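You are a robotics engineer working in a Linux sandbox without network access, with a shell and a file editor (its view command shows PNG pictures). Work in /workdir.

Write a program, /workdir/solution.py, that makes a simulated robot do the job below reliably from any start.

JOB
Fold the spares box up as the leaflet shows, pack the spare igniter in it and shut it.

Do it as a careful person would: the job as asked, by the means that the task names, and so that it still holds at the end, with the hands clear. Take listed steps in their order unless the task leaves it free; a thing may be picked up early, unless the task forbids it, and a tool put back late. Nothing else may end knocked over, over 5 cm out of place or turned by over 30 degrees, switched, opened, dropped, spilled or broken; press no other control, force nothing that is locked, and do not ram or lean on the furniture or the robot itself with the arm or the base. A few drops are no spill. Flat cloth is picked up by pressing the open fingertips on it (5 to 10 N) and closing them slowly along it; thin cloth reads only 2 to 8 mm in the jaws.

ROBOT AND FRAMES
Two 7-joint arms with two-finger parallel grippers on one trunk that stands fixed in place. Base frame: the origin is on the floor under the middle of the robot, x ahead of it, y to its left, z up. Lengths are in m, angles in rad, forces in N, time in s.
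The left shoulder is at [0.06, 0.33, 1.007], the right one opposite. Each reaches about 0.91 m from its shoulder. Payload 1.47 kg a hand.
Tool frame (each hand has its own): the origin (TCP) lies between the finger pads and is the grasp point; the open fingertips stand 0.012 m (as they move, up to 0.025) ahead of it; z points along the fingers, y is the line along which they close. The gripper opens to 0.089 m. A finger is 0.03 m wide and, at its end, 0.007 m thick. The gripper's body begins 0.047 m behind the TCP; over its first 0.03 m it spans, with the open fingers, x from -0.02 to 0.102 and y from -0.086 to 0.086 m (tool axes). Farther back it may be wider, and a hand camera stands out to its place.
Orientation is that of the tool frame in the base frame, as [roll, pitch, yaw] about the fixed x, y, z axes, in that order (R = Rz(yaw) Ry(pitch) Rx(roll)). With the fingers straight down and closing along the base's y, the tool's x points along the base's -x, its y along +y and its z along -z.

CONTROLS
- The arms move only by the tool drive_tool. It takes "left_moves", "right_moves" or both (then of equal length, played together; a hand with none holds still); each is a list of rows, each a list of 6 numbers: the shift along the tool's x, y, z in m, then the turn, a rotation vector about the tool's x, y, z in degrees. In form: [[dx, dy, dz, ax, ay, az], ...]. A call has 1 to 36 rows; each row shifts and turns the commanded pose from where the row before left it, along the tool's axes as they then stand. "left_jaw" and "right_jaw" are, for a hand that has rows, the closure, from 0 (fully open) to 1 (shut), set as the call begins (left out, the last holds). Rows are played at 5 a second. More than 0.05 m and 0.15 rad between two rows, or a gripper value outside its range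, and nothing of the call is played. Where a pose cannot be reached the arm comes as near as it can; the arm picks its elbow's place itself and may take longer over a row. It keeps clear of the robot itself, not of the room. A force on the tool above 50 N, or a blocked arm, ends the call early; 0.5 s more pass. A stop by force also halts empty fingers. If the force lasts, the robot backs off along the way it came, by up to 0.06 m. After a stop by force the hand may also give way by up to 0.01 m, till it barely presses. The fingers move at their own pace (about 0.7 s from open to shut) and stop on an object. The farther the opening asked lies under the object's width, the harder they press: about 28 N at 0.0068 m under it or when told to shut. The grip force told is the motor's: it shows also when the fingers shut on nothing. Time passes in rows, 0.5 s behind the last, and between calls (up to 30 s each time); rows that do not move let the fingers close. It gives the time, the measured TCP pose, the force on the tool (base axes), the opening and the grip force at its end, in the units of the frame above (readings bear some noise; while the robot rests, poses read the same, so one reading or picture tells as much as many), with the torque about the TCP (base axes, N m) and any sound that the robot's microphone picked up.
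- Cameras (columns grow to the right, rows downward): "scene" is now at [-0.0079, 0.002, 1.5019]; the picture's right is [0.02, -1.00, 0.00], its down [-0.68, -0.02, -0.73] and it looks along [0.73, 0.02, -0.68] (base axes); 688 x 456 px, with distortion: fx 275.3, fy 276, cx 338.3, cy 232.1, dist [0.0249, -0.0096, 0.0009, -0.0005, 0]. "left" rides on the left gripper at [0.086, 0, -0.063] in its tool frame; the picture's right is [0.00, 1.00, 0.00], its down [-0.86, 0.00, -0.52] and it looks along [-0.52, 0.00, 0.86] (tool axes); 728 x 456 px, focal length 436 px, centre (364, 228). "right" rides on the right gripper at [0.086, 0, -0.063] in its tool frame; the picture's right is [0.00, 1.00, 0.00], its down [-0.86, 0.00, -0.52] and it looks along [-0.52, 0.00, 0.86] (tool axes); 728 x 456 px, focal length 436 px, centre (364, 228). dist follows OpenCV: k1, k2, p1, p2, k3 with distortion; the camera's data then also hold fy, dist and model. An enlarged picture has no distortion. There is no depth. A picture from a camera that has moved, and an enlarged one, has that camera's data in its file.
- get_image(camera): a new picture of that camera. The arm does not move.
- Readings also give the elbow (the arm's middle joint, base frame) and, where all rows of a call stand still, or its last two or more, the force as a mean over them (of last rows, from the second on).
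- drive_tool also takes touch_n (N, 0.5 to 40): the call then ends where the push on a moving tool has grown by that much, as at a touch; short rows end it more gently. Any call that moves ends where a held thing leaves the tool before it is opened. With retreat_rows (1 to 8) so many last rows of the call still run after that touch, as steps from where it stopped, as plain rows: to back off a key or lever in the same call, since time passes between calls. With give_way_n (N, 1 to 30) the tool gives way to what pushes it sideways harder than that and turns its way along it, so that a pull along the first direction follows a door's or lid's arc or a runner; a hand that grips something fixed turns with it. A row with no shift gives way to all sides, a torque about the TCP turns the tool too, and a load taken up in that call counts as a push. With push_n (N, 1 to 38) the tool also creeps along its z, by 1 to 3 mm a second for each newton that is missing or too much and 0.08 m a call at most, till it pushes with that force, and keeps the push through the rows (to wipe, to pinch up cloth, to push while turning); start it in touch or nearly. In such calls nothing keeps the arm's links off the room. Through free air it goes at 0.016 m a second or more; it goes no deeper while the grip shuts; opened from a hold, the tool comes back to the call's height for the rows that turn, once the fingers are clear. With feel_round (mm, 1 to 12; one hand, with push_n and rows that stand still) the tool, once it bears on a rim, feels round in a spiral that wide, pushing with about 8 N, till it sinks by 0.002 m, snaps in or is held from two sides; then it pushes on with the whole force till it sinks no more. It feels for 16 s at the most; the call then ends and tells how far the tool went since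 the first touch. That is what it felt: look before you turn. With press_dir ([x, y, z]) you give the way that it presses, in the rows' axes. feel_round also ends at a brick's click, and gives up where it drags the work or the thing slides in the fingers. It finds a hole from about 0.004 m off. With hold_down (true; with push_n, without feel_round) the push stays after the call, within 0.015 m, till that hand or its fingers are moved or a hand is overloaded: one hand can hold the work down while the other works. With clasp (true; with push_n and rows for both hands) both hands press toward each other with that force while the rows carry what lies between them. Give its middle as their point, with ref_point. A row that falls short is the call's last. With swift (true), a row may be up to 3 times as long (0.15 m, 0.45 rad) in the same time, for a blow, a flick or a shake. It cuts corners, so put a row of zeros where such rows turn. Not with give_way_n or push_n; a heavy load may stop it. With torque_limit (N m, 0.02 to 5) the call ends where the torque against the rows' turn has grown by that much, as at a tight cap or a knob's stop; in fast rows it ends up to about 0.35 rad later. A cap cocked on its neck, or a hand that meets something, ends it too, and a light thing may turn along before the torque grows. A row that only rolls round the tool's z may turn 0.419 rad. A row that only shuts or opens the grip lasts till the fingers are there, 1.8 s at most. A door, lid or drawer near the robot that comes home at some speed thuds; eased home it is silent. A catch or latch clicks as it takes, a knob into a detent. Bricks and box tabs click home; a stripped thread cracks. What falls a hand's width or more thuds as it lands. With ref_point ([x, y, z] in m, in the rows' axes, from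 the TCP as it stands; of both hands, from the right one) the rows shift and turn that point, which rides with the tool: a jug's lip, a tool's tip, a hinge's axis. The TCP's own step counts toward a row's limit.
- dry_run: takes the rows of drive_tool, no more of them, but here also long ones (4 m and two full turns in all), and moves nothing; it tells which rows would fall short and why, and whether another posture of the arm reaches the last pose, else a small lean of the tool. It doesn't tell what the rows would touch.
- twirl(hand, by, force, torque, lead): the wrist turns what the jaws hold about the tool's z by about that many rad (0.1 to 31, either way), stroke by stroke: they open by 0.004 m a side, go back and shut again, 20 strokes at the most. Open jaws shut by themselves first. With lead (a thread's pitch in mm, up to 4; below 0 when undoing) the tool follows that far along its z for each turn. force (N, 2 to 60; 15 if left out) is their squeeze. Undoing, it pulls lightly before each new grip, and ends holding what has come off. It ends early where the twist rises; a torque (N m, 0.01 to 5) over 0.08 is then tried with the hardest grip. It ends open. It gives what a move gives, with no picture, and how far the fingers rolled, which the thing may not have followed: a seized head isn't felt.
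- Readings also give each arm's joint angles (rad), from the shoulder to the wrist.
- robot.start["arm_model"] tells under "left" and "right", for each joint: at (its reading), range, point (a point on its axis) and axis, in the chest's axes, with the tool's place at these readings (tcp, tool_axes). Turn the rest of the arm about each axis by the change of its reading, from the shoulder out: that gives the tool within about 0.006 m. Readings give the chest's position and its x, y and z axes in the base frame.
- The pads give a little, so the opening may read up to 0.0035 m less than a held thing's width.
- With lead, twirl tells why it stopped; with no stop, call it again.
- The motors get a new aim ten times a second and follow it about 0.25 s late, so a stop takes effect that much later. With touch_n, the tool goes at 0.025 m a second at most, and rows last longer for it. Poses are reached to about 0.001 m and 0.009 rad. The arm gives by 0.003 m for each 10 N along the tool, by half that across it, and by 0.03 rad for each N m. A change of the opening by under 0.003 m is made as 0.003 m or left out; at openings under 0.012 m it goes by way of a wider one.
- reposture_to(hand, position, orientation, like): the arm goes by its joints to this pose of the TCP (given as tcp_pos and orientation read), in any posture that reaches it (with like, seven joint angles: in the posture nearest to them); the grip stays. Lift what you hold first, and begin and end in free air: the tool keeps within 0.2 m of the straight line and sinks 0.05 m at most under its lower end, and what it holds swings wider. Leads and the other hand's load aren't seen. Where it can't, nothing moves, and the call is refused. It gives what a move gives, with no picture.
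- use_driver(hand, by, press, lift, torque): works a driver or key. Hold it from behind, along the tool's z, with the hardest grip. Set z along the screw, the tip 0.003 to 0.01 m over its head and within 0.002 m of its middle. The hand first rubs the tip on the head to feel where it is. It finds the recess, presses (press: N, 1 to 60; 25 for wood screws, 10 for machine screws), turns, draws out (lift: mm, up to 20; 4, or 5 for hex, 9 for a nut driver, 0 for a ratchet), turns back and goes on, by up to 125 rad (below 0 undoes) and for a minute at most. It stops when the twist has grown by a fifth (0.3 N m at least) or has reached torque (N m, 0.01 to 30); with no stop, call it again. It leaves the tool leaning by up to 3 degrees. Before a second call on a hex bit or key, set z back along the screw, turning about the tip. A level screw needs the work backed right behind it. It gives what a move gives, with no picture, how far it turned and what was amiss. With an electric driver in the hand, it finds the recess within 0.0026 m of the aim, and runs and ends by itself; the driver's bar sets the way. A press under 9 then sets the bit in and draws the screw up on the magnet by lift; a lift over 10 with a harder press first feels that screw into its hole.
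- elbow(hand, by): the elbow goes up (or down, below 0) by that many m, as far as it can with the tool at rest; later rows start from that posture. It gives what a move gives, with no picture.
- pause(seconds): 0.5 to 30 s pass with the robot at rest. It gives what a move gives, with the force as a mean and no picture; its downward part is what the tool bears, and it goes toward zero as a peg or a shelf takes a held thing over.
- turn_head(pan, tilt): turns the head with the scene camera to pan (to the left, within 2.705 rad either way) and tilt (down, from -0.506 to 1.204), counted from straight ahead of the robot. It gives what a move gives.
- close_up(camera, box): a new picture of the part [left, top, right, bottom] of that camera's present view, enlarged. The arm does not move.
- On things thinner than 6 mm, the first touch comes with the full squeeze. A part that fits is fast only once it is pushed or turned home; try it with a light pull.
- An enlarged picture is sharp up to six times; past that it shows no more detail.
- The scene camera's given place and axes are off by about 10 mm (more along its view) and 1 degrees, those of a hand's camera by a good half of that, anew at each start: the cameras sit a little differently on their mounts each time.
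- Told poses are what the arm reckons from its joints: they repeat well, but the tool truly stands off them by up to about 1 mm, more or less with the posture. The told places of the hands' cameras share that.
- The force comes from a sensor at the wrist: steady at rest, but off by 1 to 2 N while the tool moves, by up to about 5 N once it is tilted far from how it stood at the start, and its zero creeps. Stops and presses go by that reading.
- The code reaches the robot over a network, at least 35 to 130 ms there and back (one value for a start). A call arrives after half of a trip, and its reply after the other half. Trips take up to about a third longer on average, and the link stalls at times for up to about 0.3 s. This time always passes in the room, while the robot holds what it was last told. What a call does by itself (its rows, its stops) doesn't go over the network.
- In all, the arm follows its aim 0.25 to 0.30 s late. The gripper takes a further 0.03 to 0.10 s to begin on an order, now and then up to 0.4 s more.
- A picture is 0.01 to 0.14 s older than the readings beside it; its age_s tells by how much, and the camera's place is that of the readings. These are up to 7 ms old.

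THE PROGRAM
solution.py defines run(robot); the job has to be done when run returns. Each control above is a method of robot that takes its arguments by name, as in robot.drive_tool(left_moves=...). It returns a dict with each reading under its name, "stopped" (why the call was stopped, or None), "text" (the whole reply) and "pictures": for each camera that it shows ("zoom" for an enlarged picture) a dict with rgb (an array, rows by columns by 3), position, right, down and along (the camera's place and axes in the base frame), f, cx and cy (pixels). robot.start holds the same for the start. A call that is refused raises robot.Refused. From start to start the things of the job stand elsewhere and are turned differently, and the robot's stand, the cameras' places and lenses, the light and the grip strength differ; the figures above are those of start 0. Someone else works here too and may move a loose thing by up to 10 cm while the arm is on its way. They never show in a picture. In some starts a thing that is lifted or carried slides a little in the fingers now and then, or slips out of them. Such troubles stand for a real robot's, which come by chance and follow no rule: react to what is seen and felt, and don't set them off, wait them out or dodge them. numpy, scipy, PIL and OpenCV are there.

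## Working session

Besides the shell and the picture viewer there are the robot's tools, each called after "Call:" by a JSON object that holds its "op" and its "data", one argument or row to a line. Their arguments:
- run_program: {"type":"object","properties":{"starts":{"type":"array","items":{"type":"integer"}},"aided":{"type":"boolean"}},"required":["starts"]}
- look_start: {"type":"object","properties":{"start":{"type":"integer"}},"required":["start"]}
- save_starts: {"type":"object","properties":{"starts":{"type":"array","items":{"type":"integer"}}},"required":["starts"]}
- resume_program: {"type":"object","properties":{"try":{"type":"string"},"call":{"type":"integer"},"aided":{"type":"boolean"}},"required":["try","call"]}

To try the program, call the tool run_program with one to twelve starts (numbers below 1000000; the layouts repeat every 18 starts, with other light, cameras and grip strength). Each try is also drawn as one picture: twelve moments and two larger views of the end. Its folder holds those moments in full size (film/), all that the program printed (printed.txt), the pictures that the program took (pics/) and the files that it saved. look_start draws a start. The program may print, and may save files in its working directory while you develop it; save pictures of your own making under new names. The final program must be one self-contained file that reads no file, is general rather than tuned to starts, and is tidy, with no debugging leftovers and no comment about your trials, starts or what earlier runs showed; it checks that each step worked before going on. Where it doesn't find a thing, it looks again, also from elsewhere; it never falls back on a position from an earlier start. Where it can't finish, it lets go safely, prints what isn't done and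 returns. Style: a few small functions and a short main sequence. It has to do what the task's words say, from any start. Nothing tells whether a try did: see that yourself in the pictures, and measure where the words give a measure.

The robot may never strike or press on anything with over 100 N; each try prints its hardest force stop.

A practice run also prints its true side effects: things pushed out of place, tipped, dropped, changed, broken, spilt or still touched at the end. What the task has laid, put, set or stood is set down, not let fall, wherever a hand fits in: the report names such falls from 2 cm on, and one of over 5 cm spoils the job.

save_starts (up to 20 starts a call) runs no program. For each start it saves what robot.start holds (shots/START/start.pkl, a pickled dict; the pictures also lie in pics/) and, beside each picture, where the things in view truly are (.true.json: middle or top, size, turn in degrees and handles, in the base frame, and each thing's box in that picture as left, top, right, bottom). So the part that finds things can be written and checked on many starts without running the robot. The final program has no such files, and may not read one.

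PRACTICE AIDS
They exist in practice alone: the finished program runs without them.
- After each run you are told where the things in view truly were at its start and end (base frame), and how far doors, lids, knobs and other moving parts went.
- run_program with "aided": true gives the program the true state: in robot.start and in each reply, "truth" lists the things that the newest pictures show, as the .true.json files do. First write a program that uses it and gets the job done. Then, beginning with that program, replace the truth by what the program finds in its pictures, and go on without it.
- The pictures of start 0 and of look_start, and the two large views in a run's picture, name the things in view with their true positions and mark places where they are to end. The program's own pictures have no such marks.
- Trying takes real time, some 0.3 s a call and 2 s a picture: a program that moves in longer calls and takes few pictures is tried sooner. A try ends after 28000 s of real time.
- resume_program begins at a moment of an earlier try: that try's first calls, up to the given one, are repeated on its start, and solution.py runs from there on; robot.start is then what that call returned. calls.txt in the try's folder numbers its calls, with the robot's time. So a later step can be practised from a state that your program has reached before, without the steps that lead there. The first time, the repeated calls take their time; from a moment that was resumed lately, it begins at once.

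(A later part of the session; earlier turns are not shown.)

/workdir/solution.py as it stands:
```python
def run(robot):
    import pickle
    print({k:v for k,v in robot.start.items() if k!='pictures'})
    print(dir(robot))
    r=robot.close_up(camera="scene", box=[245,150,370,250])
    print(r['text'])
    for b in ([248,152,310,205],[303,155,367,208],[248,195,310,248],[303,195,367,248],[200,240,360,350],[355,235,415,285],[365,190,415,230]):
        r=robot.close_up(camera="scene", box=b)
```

View /workdir/runs/001_start0/pics/001_zoom.png

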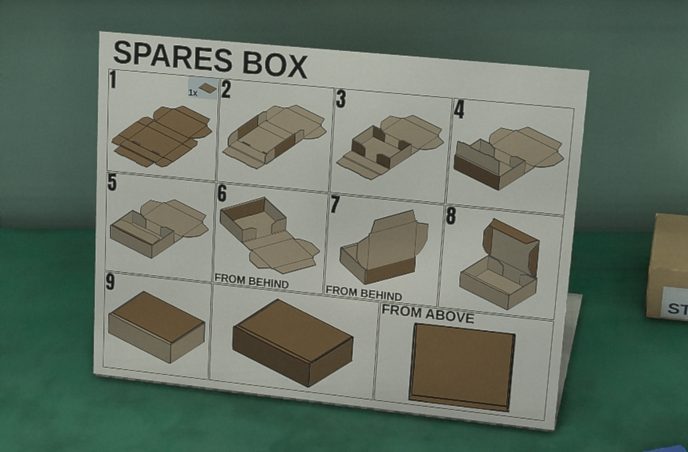

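View /workdir/runs/001_start0/pics/006_zoom.png

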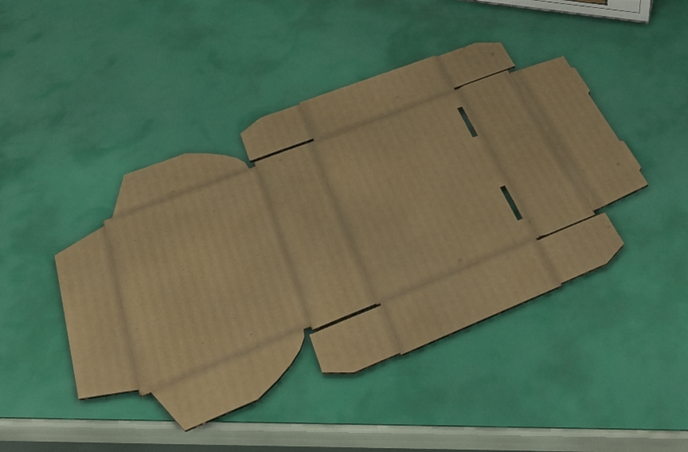

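View /workdir/runs/001_start0/film.png

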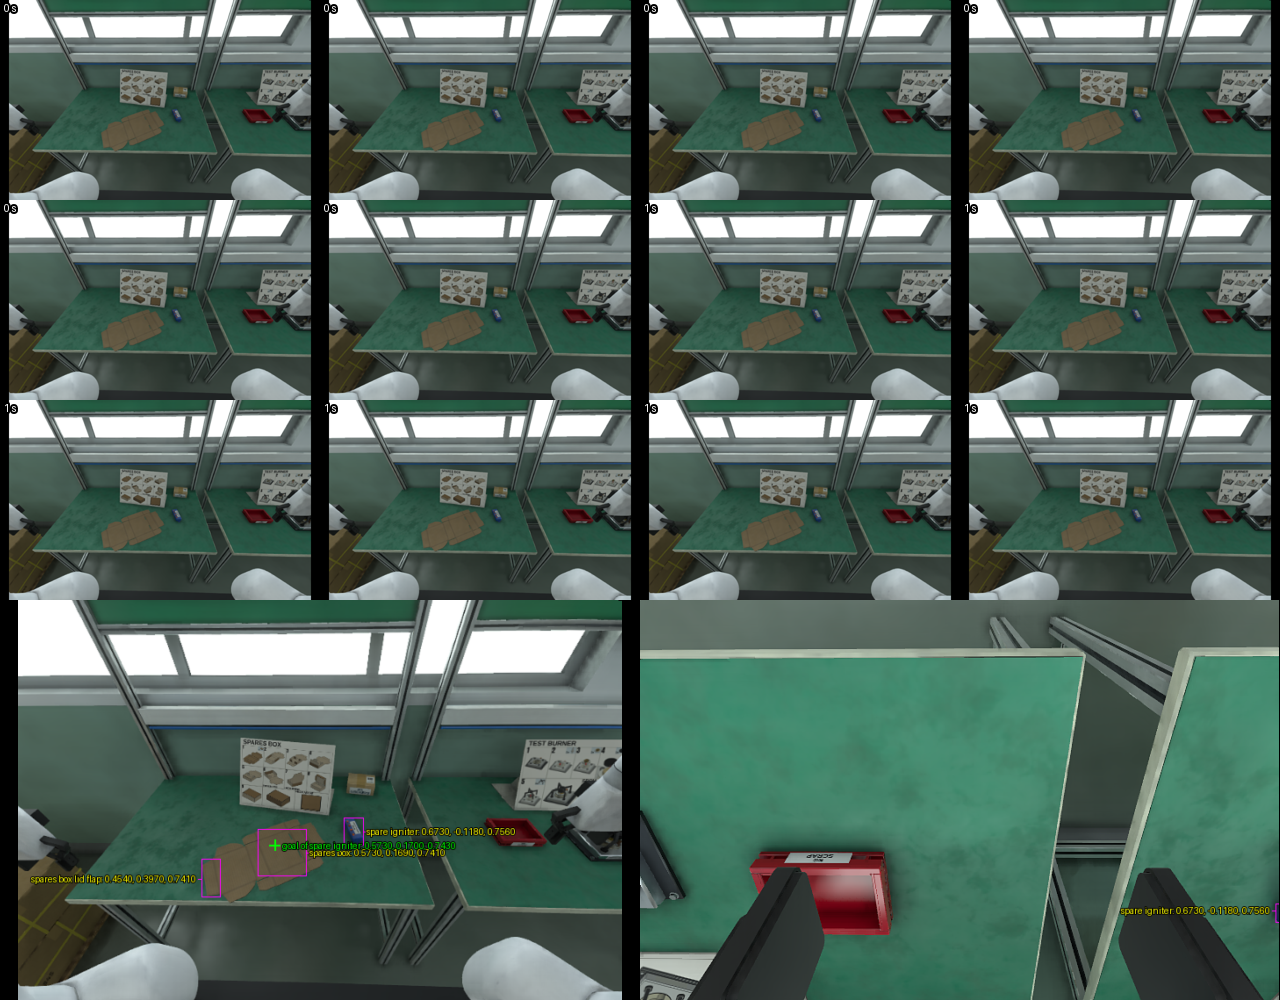

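```bash
cd /workdir; python3 -c "
import json
for s in (1,7,8):
  d=json.load(open(f'shots/{s}/pics/000_scene.true.json'))
  for t in d['things']: print(t)
  print()
" | head -40
```

```text
{'name': 'spares box', 'centre': [0.529, 0.178, 0.741], 'size': [0.173, 0.133, 0.003], 'yaw': 47.0, 'tilt': 0, 'foot_top_z': [0.74, 0.743], 'box': [235, 206, 316, 272]}
{'name': 'spare igniter', 'centre': [0.689, -0.119, 0.756], 'size': [0.132, 0.044, 0.033], 'yaw': 58.0, 'tilt': 0, 'foot_top_z': [0.74, 0.773], 'box': [363, 177, 404, 205]}
{'name': 'spares box inside', 'top': [0.527, 0.179, 0.743], 'size': [0.146, 0.096], 'yaw': 47.0}
{'name': 'spares box back wall', 'centre': [0.462, 0.24, 0.741], 'moves': 'turns', 'axis': [0.68, 0.73, 0.0], 'pivot': [0.48, 0.223, 0.741], 'now': -0.0, 'shut_open': [90.0, 0.0], 'box': [219, 233, 277, 285]}
{'name': 'spares box lid', 'centre': [0.4, 0.298, 0.741], 'moves': 'turns', 'axis': [0.68, 0.73, 0.0], 'pivot': [0.445, 0.256, 0.741], 'now': -0.0, 'shut_open': [90.0, 0.0], 'box': [177, 244, 260, 318]}
{'name': 'spares box right back ear', 'centre': [0.538, 0.32, 0.741], 'handles': [[0.521, 0.331, 0.741]], 'moves': 'turns', 'axis': [0.68, 0.73, 0.0], 'pivot': [0.559, 0.302, 0.741], 'now': 0.0, 'shut_open': [90.0, 0.0], 'box': [210, 222, 235, 244]}
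{'name': 'spares box right lid wing', 'centre': [0.466, 0.373, 0.741], 'handles': [[0.468, 0.391, 0.741]], 'moves': 'turns', 'axis': [0.73, -0.68, 0.0], 'pivot': [0.456, 0.358, 0.741], 'now': 0.0, 'shut_open': [90.0, 0.0], 'box': [177, 244, 218, 272]}
{'name': 'spares box left back ear', 'centre': [0.387, 0.159, 0.741], 'handles': [[0.379, 0.18, 0.741]], 'moves': 'turns', 'axis': [0.68, 0.73, 0.0], 'pivot': [0.406, 0.14, 0.741], 'now': 0.0, 'shut_open': [90.0, 0.0], 'box': [261, 272, 290, 295]}
{'name': 'spares box right side', 'centre': [0.604, 0.258, 0.741], 'moves': 'turns', 'axis': [0.73, -0.68, 0.0], 'pivot': [0.588, 0.241, 0.741], 'now': -0.0, 'shut_open': [90.0, 0.0], 'box': [226, 198, 272, 232]}
{'name': 'spares box left lid wing', 'centre': [0.33, 0.227, 0.741], 'handles': [[0.312, 0.225, 0.741]], 'moves': 'turns', 'axis': [-0.73, 0.68, 0.0], 'pivot': [0.344, 0.239, 0.741], 'now': 0.0, 'shut_open': [90.0, 0.0], 'box': [219, 284, 260, 323]}
{'name': 'spares box left side', 'centre': [0.453, 0.097, 0.741], 'moves': 'turns', 'axis': [-0.73, 0.68, 0.0], 'pivot': [0.469, 0.115, 0.741], 'now': 0.0, 'shut_open': [90.0, 0.0], 'box': [278, 241, 329, 284]}
{'name': 'spares box lid flap', 'centre': [0.341, 0.354, 0.741], 'handles': [[0.332, 0.362, 0.741]], 'moves': 'turns', 'axis': [0.68, 0.73, 0.0], 'pivot': [0.355, 0.34, 0.741], 'now': 0.0, 'shut_open': [90.0, 0.0], 'box': [166, 276, 215, 326]}
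{'name': 'spares box front wall', 'centre': [0.595, 0.116, 0.741], 'moves': 'turns', 'axis': [-0.68, -0.73, 0.0], 'pivot': [0.577, 0.132, 0.741], 'now': -0.0, 'shut_open': [90.0, 0.0], 'box': [273, 196, 329, 240]}
{'name': 'spares box right front ear', 'centre': [0.672, 0.195, 0.741], 'handles': [[0.685, 0.176, 0.741]], 'moves': 'turns', 'axis': [-0.68, -0.73, 0.0], 'pivot': [0.651, 0.216, 0.741], 'now': -0.0, 'shut_open': [90.0, 0.0], 'box': [263, 189, 288, 206]}
{'name': 'spares box wall top', 'centre': [0.615, 0.097, 0.741], 'moves': 'turns', 'axis': [-0.68, -0.73, 0.0], 'pivot': [0.612, 0.099, 0.741], 'now': -0.0, 'shut_open': [90.0, 0.0], 'box': [287, 196, 329, 229]}
{'name': 'spares box left front ear', 'centre': [0.52, 0.034, 0.741], 'handles': [[0.544, 0.025, 0.741]], 'moves': 'turns', 'axis': [-0.68, -0.73, 0.0], 'pivot': [0.499, 0.053, 0.741], 'now': -0.0, 'shut_open': [90.0, 0.0], 'box': [316, 229, 341, 251]}

{'name': 'spares box', 'centre': [0.625, 0.215, 0.741], 'size': [0.173, 0.133, 0.003], 'yaw': -1.0, 'tilt': 0, 'foot_top_z': [0.74, 0.743], 'box': [261, 215, 313, 260]}
{'name': 'spare igniter', 'centre': [0.646, -0.096, 0.756], 'size': [0.132, 0.044, 0.033], 'yaw': -153.0, 'tilt': 0, 'foot_top_z': [0.74, 0.773], 'box': [373, 217, 403, 252]}
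{'name': 'spares box inside', 'top': [0.625, 0.217, 0.743], 'size': [0.146, 0.096], 'yaw': -1.0}
{'name': 'scrap tray', 'centre': [0.67, -0.75, 0.757], 'size': [0.16, 0.12, 0.035], 'yaw': -90.0, 'tilt': 0, 'foot_top_z': [0.74, 0.775], 'box': [566, 217, 648, 256]}
{'name': 'spares box left back ear', 'centre': [0.516, 0.307, 0.741], 'handles': [[0.526, 0.327, 0.741]], 'moves': 'turns', 'axis': [1.0, -0.02, 0.0], 'pivot': [0.515, 0.28, 0.741], 'now': 0.0, 'shut_open': [90.0, 0.0], 'box': [240, 256, 262, 270]}
{'name': 'spares box left side', 'centre': [0.515, 0.217, 0.741], 'moves': 'turns', 'axis': [0.02, 1.0, 0.0], 'pivot': [0.539, 0.216, 0.741], 'now': 0.0, 'shut_open': [90.0, 0.0], 'box': [258, 257, 304, 273]}
{'name': 'spares box left lid wing', 'centre': [0.529, 0.396, 0.741], 'handles': [[0.515, 0.407, 0.741]], 'moves': 'turns', 'axis': [0.02, 1.0, 0.0], 'pivot': [0.546, 0.393, 0.741], 'now': 0.0, 'shut_open': [90.0, 0.0], 'box': [207, 252, 243, 265]}
{'name': 'spares box back wall', 'centre': [0.627, 0.306, 0.741], 'moves': 'turns', 'axis': [1.0, -0.02, 0.0], 'pivot': [0.626, 0.282, 0.741], 'now': -0.0, 'shut_open': [90.0, 0.0], 'box': [244, 214, 273, 257]}
{'name': 'spares box left front ear', 'centre': [0.513, 0.124, 0.741], 'handles': [[0.522, 0.102, 0.741]], 'moves': 'turns', 'axis': [-1.0, 0.02, 0.0], 'pivot': [0.513, 0.154, 0.741], 'now': -0.0, 'shut_open': [90.0, 0.0], 'box': [302, 260, 324, 274]}
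{'name': 'spares box lid', 'centre': [0.628, 0.391, 0.741], 'moves': 'turns', 'axis': [1.0, -0.02, 0.0], 'pivot': [0.627, 0.33, 0.741], 'now': -0.0, 'shut_open': [90.0, 0.0], 'box': [205, 212, 259, 255]}
{'name': 'spares box front wall', 'centre': [0.624, 0.124, 0.741], 'moves': 'turns', 'axis': [-1.0, 0.02, 0.0], 'pivot': [0.624, 0.148, 0.741], 'now': -0.0, 'shut_open': [90.0, 0.0], 'box': [305, 217, 328, 261]}
{'name': 'spares box lid flap', 'centre': [0.63, 0.472, 0.741], 'handles': [[0.63, 0.484, 0.741]], 'moves': 'turns', 'axis': [1.0, -0.02, 0.0], 'pivot': [0.629, 0.453, 0.741], 'now': 0.0, 'shut_open': [90.0, 0.0], 'box': [194, 214, 222, 251]}
{'name': 'spares box wall top', 'centre': [0.623, 0.097, 0.741], 'moves': 'turns', 'axis': [-1.0, 0.02, 0.0], 'pivot': [0.623, 0.1, 0.741], 'now': -0.0, 'shut_open': [90.0, 0.0], 'box': [322, 219, 329, 260]}
{'name': 'spares box right back ear', 'centre': [0.737, 0.303, 0.741], 'handles': [[0.733, 0.324, 0.741]], 'moves': 'turns', 'axis': [1.0, -0.02, 0.0], 'pivot': [0.738, 0.276, 0.741], 'now': 0.0, 'shut_open': [90.0, 0.0], 'box': [258, 205, 277, 215]}
{'name': 'spares box inner wall', 'centre': [0.623, 0.07, 0.741], 'handles': [[0.622, 0.054, 0.741]], 'moves': 'turns', 'axis': [-1.0, 0.02, 0.0], 'pivot': [0.623, 0.094, 0.741], 'now': 0.0, 'shut_open': [90.0, 0.0], 'box': [324, 219, 344, 261]}
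{'name': 'spares box right side', 'centre': [0.736, 0.213, 0.741], 'moves': 'turns', 'axis': [-0.02, -1.0, 0.0], 'pivot': [0.712, 0.213, 0.741], 'now': 0.0, 'shut_open': [90.0, 0.0], 'box': [275, 205, 315, 217]}

{'name': 'spares box', 'centre': [0.561, 0.11, 0.741], 'size': [0.173, 0.133, 0.003], 'yaw': 14.0, 'tilt': 0, 'foot_top_z': [0.74, 0.743], 'box': [240, 196, 298, 252]}
{'name': 'spare igniter', 'centre': [0.523, -0.232, 0.756], 'size': [0.132, 0.044, 0.033], 'yaw': -156.0, 'tilt': 0, 'foot_top_z': [0.74, 0.773], 'box': [364, 197, 396, 231]}
{'name': 'spares box inside', 'top': [0.56, 0.111, 0.743], 'size': [0.146, 0.096], 'yaw': 14.0}
{'name': 'spares box back wall', 'centre': [0.539, 0.198, 0.741], 'moves': 'turns', 'axis': [0.97, 0.24, 0.0], 'pivot': [0.545, 0.174, 0.741], 'now': -0.0, 'shut_open': [90.0, 0.0], 'box': [224, 209, 254, 258]}
{'name': 'spares box left back ear', 'centre': [0.432, 0.171, 0.741], 'handles': [[0.436, 0.193, 0.741]], 'moves': 'turns', 'axis': [0.97, 0.24, 0.0], 'pivot': [0.438, 0.145, 0.741], 'now': 0.0, 'shut_open': [90.0, 0.0], 'box': [235, 253, 258, 269]}
{'name': 'spares box lid', 'centre': [0.519, 0.281, 0.741], 'moves': 'turns', 'axis': [0.97, 0.24, 0.0], 'pivot': [0.533, 0.221, 0.741], 'now': -0.0, 'shut_open': [90.0, 0.0], 'box': [183, 215, 236, 273]}
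```

```bash
cd /workdir; python3 -c "
from PIL import Image
ims=[Image.open(f'runs/001_start0/pics/00{i}_zoom.png') for i in (2,3,4,5)]
print([i.size for i in ims])
w=max(i.size[0] for i in ims);h=max(i.size[1] for i in ims)
o=Image.new('RGB',(2*w,2*h))
for k,i in enumerate(ims): o.paste(i,((k%2)*w,(k//2)*h))
o.save('pics/leaf.png')
ims=[Image.open(f'shots/{i}/pics/000_scene.png').crop((120,100,520,380)) for i in range(18)]
o=Image.new('RGB',(400*4,280*5))
for k,i in enumerate(ims): o.paste(i,((k%4)*400,(k//4)*280))
o.save('pics/all.png')
"
```

```text
[(688, 452), (688, 452), (688, 452), (688, 452)]
```

View /workdir/pics/leaf.png

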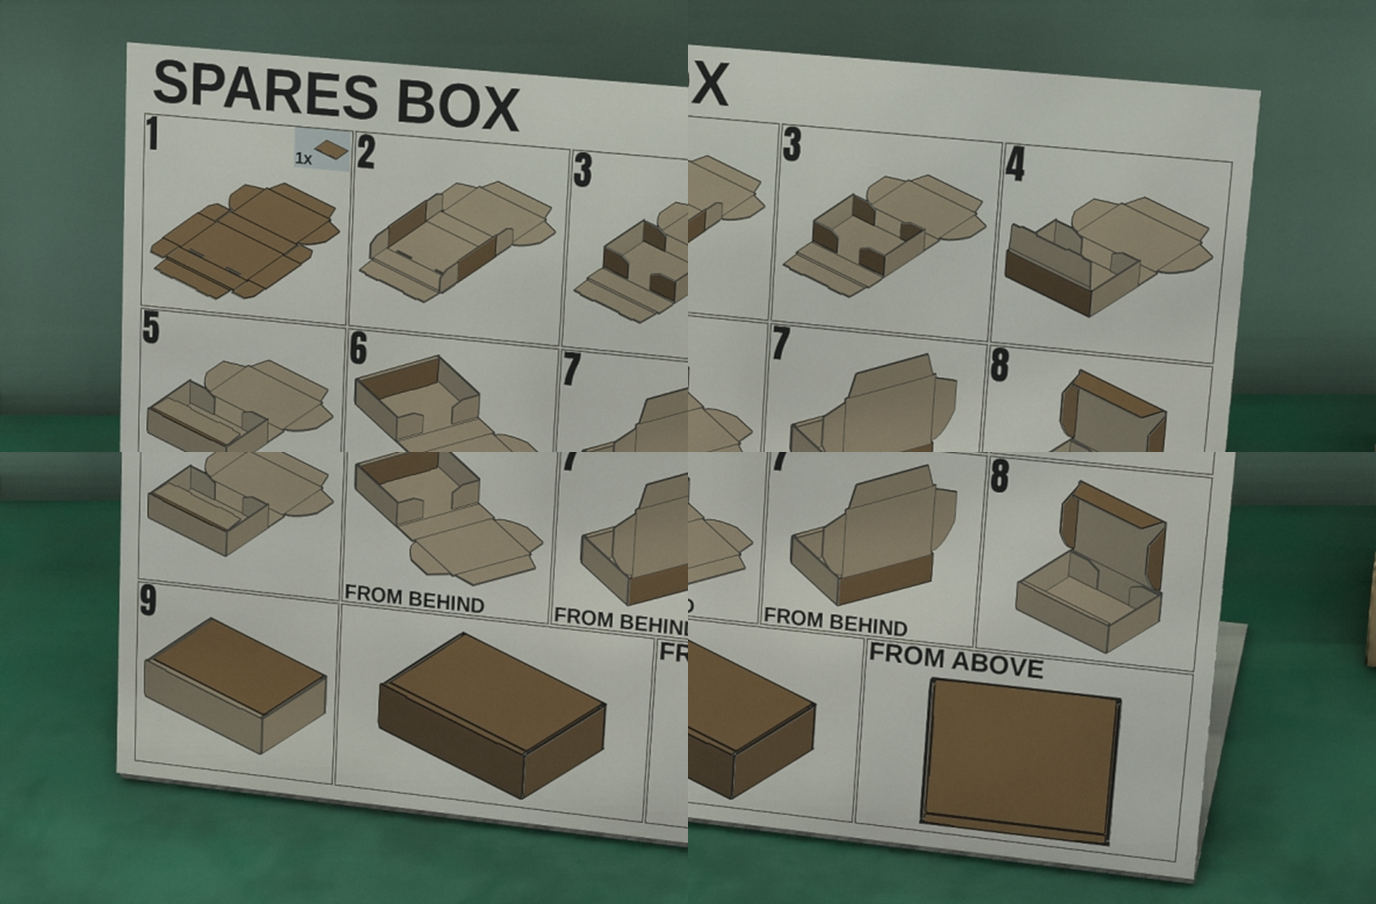

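View /workdir/pics/all.png

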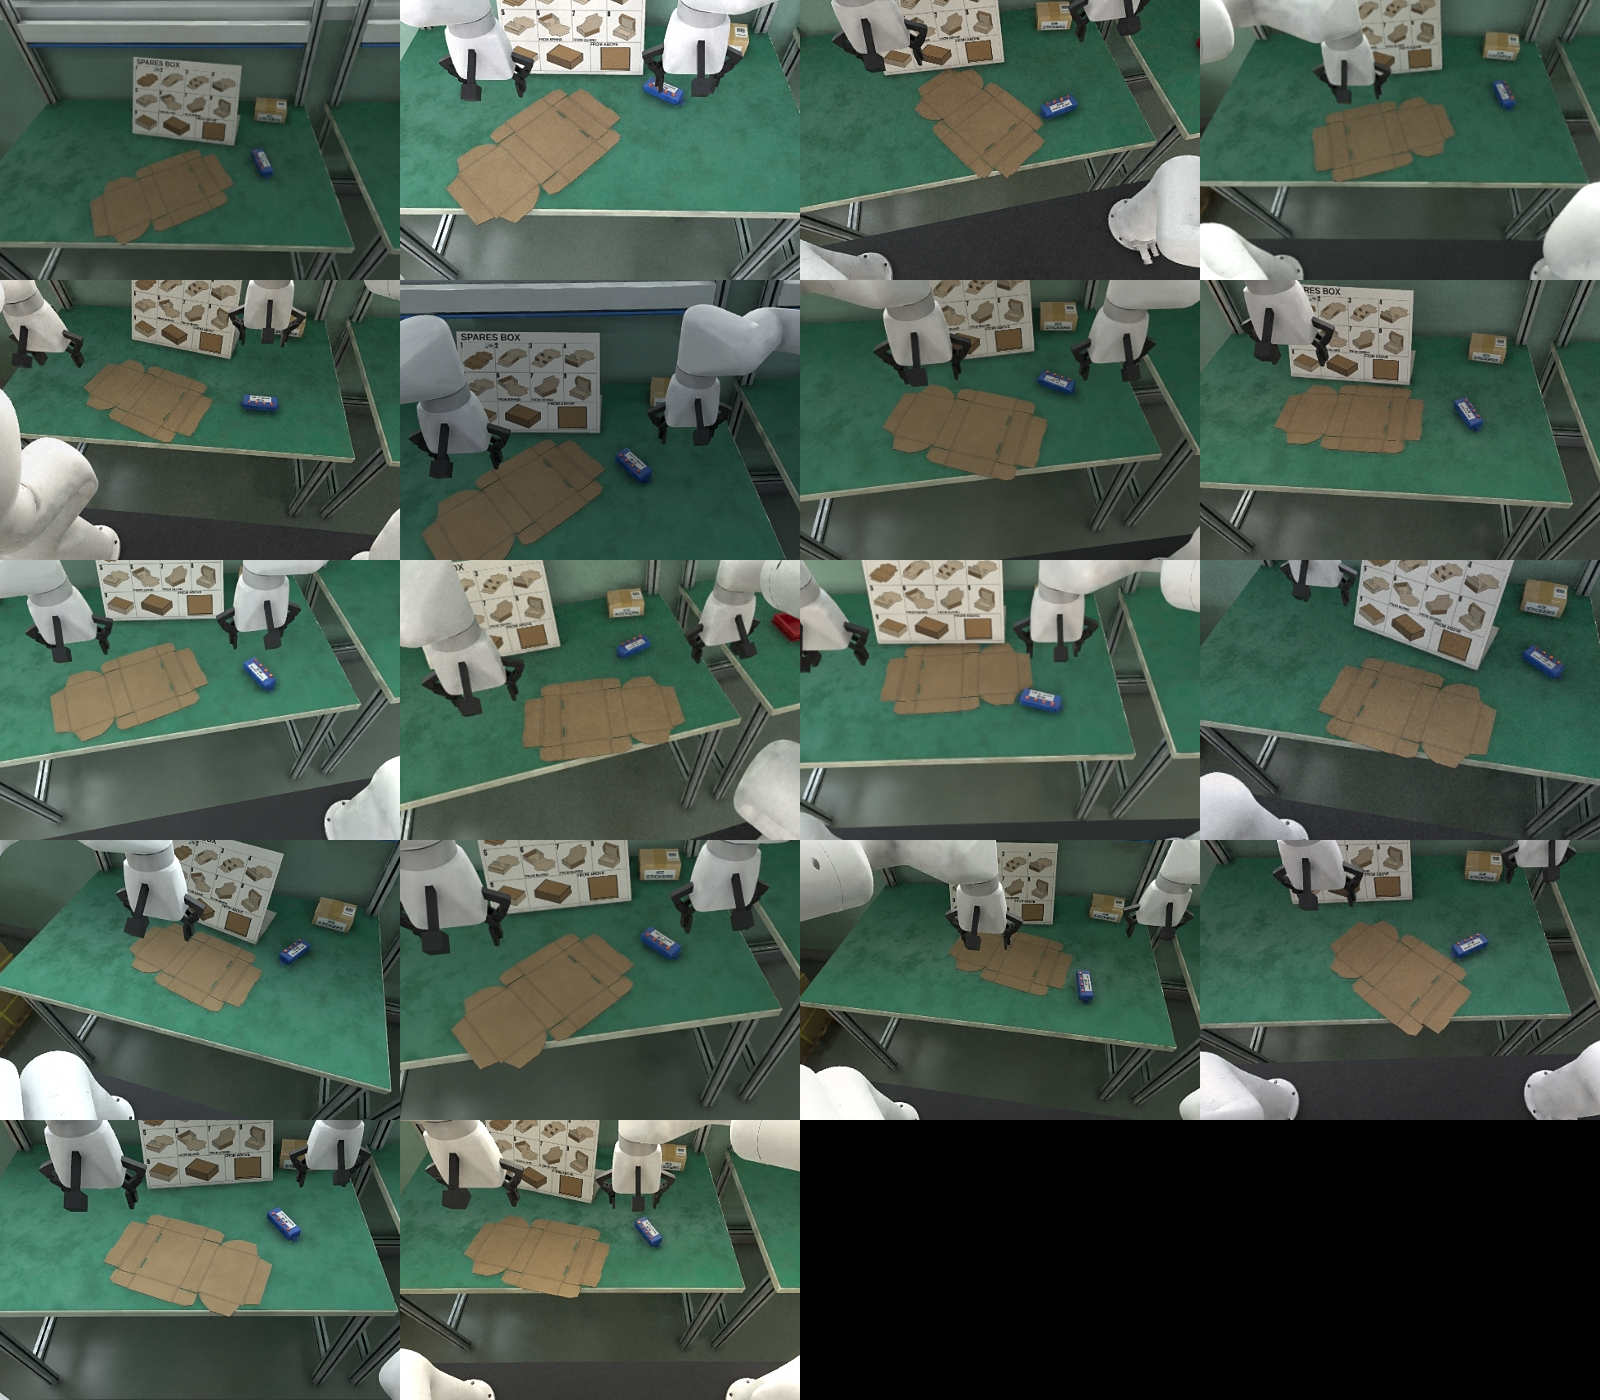

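```bash
cd /workdir; pip list 2>/dev/null | head -40; mkdir -p dev; cat > dev/lib0.py <<'E'
import numpy as np, cv2, json
from scipy.spatial.transform import Rotation as Rot
np.set_printoptions(precision=4, suppress=True, linewidth=160)
def pose(p, R):
    T=np.eye(4); T[:3,:3]=R; T[:3,3]=p; return T
def unit(v):
    v=np.asarray(v,float); return v/np.linalg.norm(v)
def axes(z, x=None, y=None):
    z=unit(z)
    if x is not None:
        y=unit(np.cross(z,x))
    else:
        y=unit(np.asarray(y,float)-z*np.dot(y,z))
    return np.c_[np.cross(y,z),y,z]
def between(A,B,s):
    rv=Rot.from_matrix(A[:3,:3].T@B[:3,:3]).as_rotvec()
    return pose(A[:3,3]+s*(B[:3,3]-A[:3,3]), A[:3,:3]@Rot.from_rotvec(s*rv).as_matrix())
def gap(A,B):
    return np.linalg.norm(A[:3,3]-B[:3,3]), Rot.from_matrix(A[:3,:3].T@B[:3,:3]).magnitude()
class Bot:
    def __init__(s, robot):
        s.r=robot; s.last=robot.start; s.cmd={h:s.at(h) for h in('left','right')}
    def at(s,h):
        return pose(s.last[h+'_tcp_pos'], Rot.from_euler('xyz',s.last[h+'_orientation']).as_matrix())
    def force(s,h): return np.array(s.last[h+'_contact_force'])
    def go(s, left=None, right=None, step=0.04, turn=0.12, jaw=None, **kw):
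        ways={h:([w] if isinstance(w,np.ndarray) and w.ndim==2 else list(w)) for h,w in(('left',left),('right',right)) if w is not None}
        n=max(len(w) for w in ways.values())
        cur={h:s.cmd[h] for h in ways}; rows={h:[] for h in ways}; ends={h:[] for h in ways}
        for i in range(n):
            tgt={h:w[min(i,len(w)-1)] for h,w in ways.items()}
            k=max(max(int(np.ceil(max(gap(cur[h],tgt[h])[0]/step,gap(cur[h],tgt[h])[1]/turn)-1e-6)) for h in ways),1)
            for h in ways:
                A=cur[h]; P=A
                for j in range(1,k+1):
                    Q=between(A,tgt[h],j/k); D=np.linalg.inv(P)@Q
                    rows[h].append([float(v) for v in np.r_[D[:3,3],Rot.from_matrix(D[:3,:3]).as_rotvec(degrees=True)]]); ends[h].append(Q); P=Q
                cur[h]=tgt[h]
        N=len(next(iter(rows.values())))
        for a in range(0,N,36):
            args={h+'_moves':rows[h][a:a+36] for h in ways}
            for h,j in (jaw or {}).items(): args[h+'_jaw']=j
            s.last=s.r.drive_tool(**args,**kw)
            if s.last['stopped'] or 'push_n' in kw:
                for h in ways: s.cmd[h]=s.at(h)
                if s.last['stopped']: print('STOP',s.last['stopped']); break
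            else:
                for h in ways: s.cmd[h]=ends[h][a:a+36][-1]
        return s.last
    def err(s,h):
        T=s.at(h); C=s.cmd[h]
        return 'd',(T[:3,3]-C[:3,3])*1000,'r',Rot.from_matrix(T[:3,:3]@C[:3,:3].T).as_rotvec(degrees=True),'F',s.force(h)
E
cat dev/lib0.py > solution.py; cat >> solution.py <<'E'
def run(robot):
    b=Bot(robot)
    print(b.at('left'),b.at('right'))
    # left camera looks at the right gripper
    L=pose([0.45,0.12,1.0],axes([0,-1,-0.6],x=[0,0,1]))
    R=pose([0.45,-0.05,0.95],axes([0,0,-1],x=[0,-1,0]))
    for nm,T,h in(('L',L,'left'),('R',R,'right')):
        pass
    r=b.go(right=pose([0.45,-0.15,0.95],axes([0,0,-1],x=[-1,0,0])))
    print(r['text']); print(r.keys()); print(b.err('right'))
    r=b.go(left=pose([0.45,0.15,0.95],axes([0,-1,0],x=[0,0,1])))
    print(r['text']); print(b.err('left'))
    for i in range(5):
        r=b.go(right=pose([0.45,-0.15+0.02*i,0.95-0.01*i],axes([0,0,-1],x=[-1,0,0]))); print(b.err('right'))
    robot.get_image(camera='left')
    r=b.go(right=b.cmd['right'],jaw={'right':1.0});print(r['text'])
    robot.get_image(camera='left')
    r=b.go(right=pose([0.45,-0.07,0.91],axes([0,0,-1],x=[0,-1,0]))); print(b.err('right'))
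    robot.get_image(camera='left')
    r=b.go(right=b.cmd['right'],jaw={'right':0.0})
    robot.get_image(camera='left')
    r=robot.get_image(camera='scene'); print(r['text'], r.keys())
    print(robot.dry_run(right_moves=[[0,0,0,0,0,170],[0,0,0,0,0,170],[0.7,0,0,0,0,0]]))
E
```

```text
(no output)
```

Call:
{"op": "run_program", "data": {
  "starts": [8],
  "aided": true
}}

```text
start 8: the program ran to its end; ended at 18 s after 16 calls; force stops 0; side effects: none; picture: runs/003_start8/film.png
truly, at the start (base frame, m): spares box middle [0.561, 0.11, 0.741], turned 14.0 degrees; spare igniter middle [0.523, -0.232, 0.756], turned -156.0 degrees; spares box inside top [0.56, 0.111, 0.743], turned 14.0 degrees; spares box back wall middle [0.539, 0.198, 0.741], turned to -0.0 degrees (shut 90.0, open 0.0); spares box left back ear middle [0.432, 0.171, 0.741], turned to 0.0 degrees (shut 90.0, open 0.0); spares box lid middle [0.519, 0.281, 0.741], turned to -0.0 degrees (shut 90.0, open 0.0); spares box left lid wing middle [0.421, 0.26, 0.741], turned to 0.0 degrees (shut 90.0, open 0.0); spares box left side middle [0.453, 0.083, 0.741], turned to 0.0 degrees (shut 90.0, open 0.0); spares box lid flap middle [0.499, 0.36, 0.741], turned to 0.0 degrees (shut 90.0, open 0.0); spares box right back ear middle [0.646, 0.224, 0.741], turned to 0.0 degrees (shut 90.0, open 0.0); spares box right lid wing middle [0.615, 0.308, 0.741], turned to 0.0 degrees (shut 90.0, open 0.0); spares box right side middle [0.668, 0.136, 0.741], turned to 0.0 degrees (shut 90.0, open 0.0); spares box front wall middle [0.582, 0.022, 0.741], turned to -0.0 degrees (shut 90.0, open 0.0); spares box left front ear middle [0.475, -0.006, 0.741], turned to -0.0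 degrees (shut 90.0, open 0.0); spares box wall top middle [0.589, -0.005, 0.741], turned to -0.0 degrees (shut 90.0, open 0.0); spares box inner wall middle [0.595, -0.031, 0.741], turned to 0.0 degrees (shut 90.0, open 0.0)
truly, at the end (base frame, m): spares box middle [0.561, 0.11, 0.741], turned 14.0 degrees; spare igniter middle [0.523, -0.232, 0.756], turned -156.0 degrees; spares box inside top [0.56, 0.111, 0.743], turned 14.0 degrees; spares box left front ear middle [0.475, -0.006, 0.741], turned to -0.0 degrees (shut 90.0, open 0.0); spares box left back ear middle [0.432, 0.171, 0.741], turned to 0.0 degrees (shut 90.0, open 0.0); spares box left side middle [0.453, 0.083, 0.741], turned to 0.0 degrees (shut 90.0, open 0.0); spares box inner wall middle [0.595, -0.031, 0.741], turned to 0.0 degrees (shut 90.0, open 0.0); spares box wall top middle [0.589, -0.005, 0.741], turned to -0.0 degrees (shut 90.0, open 0.0); spares box back wall middle [0.539, 0.198, 0.741], turned to -0.0 degrees (shut 90.0, open 0.0); spares box front wall middle [0.582, 0.022, 0.741], turned to -0.0 degrees (shut 90.0, open 0.0); spares box left lid wing middle [0.421, 0.26, 0.741], turned to 0.0 degrees (shut 90.0, open 0.0); spares box lid middle [0.519, 0.281, 0.741], turned to -0.0 degrees (shut 90.0, open 0.0); spares box right back ear middle [0.646, 0.224, 0.741], turned to 0.0 degrees (shut 90.0, open 0.0); spares box lid flap middle [0.499, 0.36, 0.741], turned to 0.0 degrees (shut 90.0, open 0.0); spares box right side middle [0.668, 0.136, 0.741], turned to 0.0 degrees (shut 90.0, open 0.0); spares box right lid wing middle [0.615, 0.308, 0.741], turned to 0.0 degrees (shut 90.0, open 0.0)
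truly, parts that move: spares box back wall turns from 90 (shut) to 0 (open) degrees: -0 at the start, -0 to -0 on the way, -0 at the end; spares box left back ear turns from 90 (shut) to 0 (open) degrees: 0 at the start, 0 to 0 on the way, 0 at the end; spares box lid turns from 90 (shut) to 0 (open) degrees: -0 at the start, -0 to -0 on the way, -0 at the end; spares box left lid wing turns from 90 (shut) to 0 (open) degrees: 0 at the start, 0 to 0 on the way, 0 at the end; spares box left side turns from 90 (shut) to 0 (open) degrees: 0 at the start, 0 to 0 on the way, 0 at the end; spares box lid flap turns from 90 (shut) to 0 (open) degrees: 0 at the start, 0 to 0 on the way, 0 at the end; spares box right back ear turns from 90 (shut) to 0 (open) degrees: 0 at the start, 0 to 0 on the way, 0 at the end; spares box right lid wing turns from 90 (shut) to 0 (open) degrees: 0 at the start, 0 to 0 on the way, 0 at the end
 0.022, 0.741], 'now': -0.0, 'shut_open': [90.0, 0.0]}, {'name': 'spares box left back ear', 'centre': [0.432, 0.171, 0.741], 'handles': [[0.436, 0.193, 0.741]], 'moves': 'turns', 'axis': [0.97, 0.24, 0.0], 'pivot': [0.438, 0.145, 0.741], 'now': 0.0, 'shut_open': [90.0, 0.0]}, {'name': 'spares box left side', 'centre': [0.453, 0.083, 0.741], 'moves': 'turns', 'axis': [-0.24, 0.97, 0.0], 'pivot': [0.477, 0.089, 0.741], 'now': 0.0, 'shut_open': [90.0, 0.0]}, {'name': 'spares box inner wall', 'centre': [0.595, -0.031, 0.741], 'handles': [[0.599, -0.046, 0.741]], 'moves': 'turns', 'axis': [-0.97, -0.24, 0.0], 'pivot': [0.59, -0.008, 0.741], 'now': 0.0, 'shut_open': [90.0, 0.0]}, {'name': 'spares box wall top', 'centre': [0.589, -0.005, 0.741], 'moves': 'turns', 'axis': [-0.97, -0.24, 0.0], 'pivot': [0.588, -0.002, 0.741], 'now': -0.0, 'shut_open': [90.0,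 0.0]}, {'name': 'spares box back wall', 'centre': [0.539, 0.198, 0.741], 'moves': 'turns', 'axis': [0.97, 0.24, 0.0], 'pivot': [0.545, 0.174, 0.741], 'now': -0.0, 'shut_open': [90.0, 0.0]}, {'name': 'spares box front wall', 'centre': [0.582, 0.022, 0.741], 'moves': 'turns', 'axis': [-0.97, -0.24, 0.0], 'pivot': [0.577, 0.045, 0.741], 'now': -0.0, 'shut_open': [90.0, 0.0]}, {'name': 'spares box left lid wing', 'centre': [0.421, 0.26, 0.741], 'handles': [[0.405, 0.267, 0.741]], 'moves': 'turns', 'axis': [-0.24, 0.97, 0.0], 'pivot': [0.439, 0.261, 0.741], 'now': 0.0, 'shut_open': [90.0, 0.0]}, {'name': 'spares box lid', 'centre': [0.519, 0.281, 0.741], 'moves': 'turns', 'axis': [0.97, 0.24, 0.0], 'pivot': [0.533, 0.221, 0.741], 'now': -0.0, 'shut_open': [90.0, 0.0]}, {'name': 'spares box right back ear', 'centre': [0.646, 0.224, 0.741], 'handles': [[0.637, 0.243, 0.741]], 'moves': 'turns', 'axis': [0.97, 0.24, 0.0], 'pivot': [0.654, 0.198, 0.741], 'now': 0.0, 'shut_open': [90.0, 0.0]}, {'name': 'spares box lid flap', 'centre': [0.499, 0.36, 0.741], 'handles': [[0.496, 0.372, 0.741]], 'moves': 'turns', 'axis': [0.97, 0.24, 0.0], 'pivot': [0.504, 0.34, 0.741], 'now': 0.0, 'shut_open': [90.0, 0.0]}, {'name': 'spares box right side', 'centre': [0.668, 0.136, 0.741], 'moves': 'turns', 'axis': [0.24, -0.97, 0.0], 'pivot': [0.645, 0.13, 0.741], 'now': 0.0, 'shut_open': [90.0, 0.0]}, {'name': 'spares box right lid wing', 'centre': [0.615, 0.308, 0.741], 'handles': [[0.626, 0.322, 0.741]], 'moves': 'turns', 'axis': [0.24, -0.97, 0.0], 'pivot': [0.598, 0.301, 0.741], 'now': 0.0, 'shut_open': [90.0, 0.0]}], 'pictures': {}}
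```

```bash
cd /workdir; cut -c1-420 runs/003_start8/printed.txt | grep -v -E "^(left|right)_(torque|elbow|grasp)|chest|head pan"; cat runs/003_start8/calls.txt | cut -c1-200 | head -5; ls runs/003_start8/pics; python3 -c "
from PIL import Image
import glob
fs=sorted(f for f in glob.glob('runs/003_start8/pics/*left.png'))[1:]
o=Image.new('RGB',(728*2,456*2))
for k,f in enumerate(fs): o.paste(Image.open(f),((k%2)*728,(k//2)*456))
o.save('pics/t.png')"
```

```text
[[-1.      0.0004 -0.      0.4913]
 [ 0.0004  1.     -0.0004  0.2096]
 [ 0.     -0.0004 -1.      0.9803]
 [ 0.      0.      0.      1.    ]] [[-1.      0.0004 -0.      0.4292]
 [ 0.0004  1.     -0.0006 -0.173 ]
 [ 0.     -0.0006 -1.      1.0077]
 [ 0.      0.      0.      1.    ]]
t: 1.0
left_tcp_pos: [0.4913, 0.2094, 0.9803]
left_orientation: [3.142, 0.0, -3.142]
left_contact_force: [0.3, -0.1, -0.4]
left_opening: 0.0888
left_joint angles: [1.834, -0.578, -1.326, 2.059, -0.585, 1.29, -2.409]
right_tcp_pos: [0.451, -0.1506, 0.9499]
right_orientation: [-3.14, -0.002, -3.142]
right_contact_force: [0.4, 0.1, 0.1]
right_opening: 0.0888
right_joint angles: [1.532, -0.225, -1.045, 2.208, -0.225, 1.063, -2.531]
right joints allow a turn about the tool's z of: [5.585, -1.047]
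('d', array([ 1. , -0.6, -0.1]), 'r', array([-0.0912,  0.1146, -0.0232]), 'F', array([0.4, 0.1, 0.1]))
t: 5.2
left_tcp_pos: [0.4496, 0.1495, 0.95]
left_orientation: [3.124, -1.571, -1.557]
left_contact_force: [0.2, -1.6, 0.8]
left_opening: 0.0888
left_joint angles: [1.606, -1.302, -1.705, 2.485, 0.429, 0.707, -2.037]
right_tcp_pos: [0.4506, -0.1504, 0.9501]
right_orientation: [-3.141, 0.0, -3.142]
right_contact_force: [0.0, -0.1, 0.0]
right_opening: 0.0888
right_joint angles: [1.531, -0.23, -1.042, 2.21, -0.229, 1.059, -2.529]
left joints allow a turn about the tool's z of: [1.745, -5.585]
('d', array([-0.4, -0.5,  0. ]), 'r', array([-0.0117, -0.0002, -0.2175]), 'F', array([ 0.2, -1.6,  0.8]))
('d', array([ 0.6, -0.4,  0.1]), 'r', array([-0.034 ,  0.    , -0.0233]), 'F', array([ 0.4, -0.3,  0. ]))
('d', array([-0.1, -0.1,  0.1]), 'r', array([-0.0913,  0.    , -0.0233]), 'F', array([ 0.1,  0. , -0.3]))
('d', array([-0.1, -0.5,  0. ]), 'r', array([-0.0913,  0.0001, -0.0913]), 'F', array([ 0.4, -0.1,  0. ]))
('d', array([ 1.1, -0.3,  0.3]), 'r', array([-0.0913,  0.    , -0.0233]), 'F', array([ 0.1,  0. , -0.4]))
('d', array([ 0.4, -0. ,  0.9]), 'r', array([-0.034 ,  0.    , -0.0233]), 'F', array([0.1, 0. , 0. ]))
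t: 10.9
left_tcp_pos: [0.4496, 0.1495, 0.9499]
left_orientation: [2.108, -1.571, -0.543]
left_contact_force: [0.4, -1.5, 0.9]
left_mean force: [0.27, -1.61, 0.94]
left_opening: 0.0888
left_joint angles: [1.606, -1.3, -1.705, 2.485, 0.428, 0.707, -2.037]
right_tcp_pos: [0.4503, -0.0701, 0.9108]
right_orientation: [-3.141, 0.0, -3.142]
right_contact_force: [0.0, 0.1, -0.2]
right_mean force: [0.16, 0.02, -0.09]
right_opening: 0.0
right_joint angles: [1.595, 0.117, -1.031, 2.138, 0.122, 0.948, -2.646]
right joints allow a turn about the tool's z of: [6.283, -0.349]
('d', array([0.6, 0.1, 0.1]), 'r', array([  0.1736,   0.0074, -10.6113]), 'F', array([0.1, 0. , 0.1]))
taken dict_keys(['stopped', 'text', 'taken', 'truth', 'pictures'])
{'stopped': None, 'text': 'every row is in reach', 'every row is in reach': '', 'truth': [{'name': 'spares box', 'centre': [0.561, 0.11, 0.741], 'size': [0.173, 0.133, 0.003], 'yaw': 14.0, 'tilt': 0, 'foot_top_z': [0.74, 0.743]}, {'name': 'spare igniter', 'centre': [0.523, -0.232, 0.756], 'size': [0.132, 0.044, 0.033], 'yaw': -156.0, 'tilt': 0, 'foot_top_z': [0.74, 0.773]}, {'name': 'spares box inside', 'top': [0.56,
1 1.0 s drive_tool
2 5.2 s drive_tool
3 6.0 s drive_tool
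4 7.0 s drive_tool
5 7.7 s drive_tool
000_left.json
000_left.png
000_right.json
000_right.png
000_scene.json
000_scene.png
009_left.json
009_left.png
012_left.json
012_left.png
015_left.json
015_left.png
017_left.json
017_left.png
018_scene.json
018_scene.png
```

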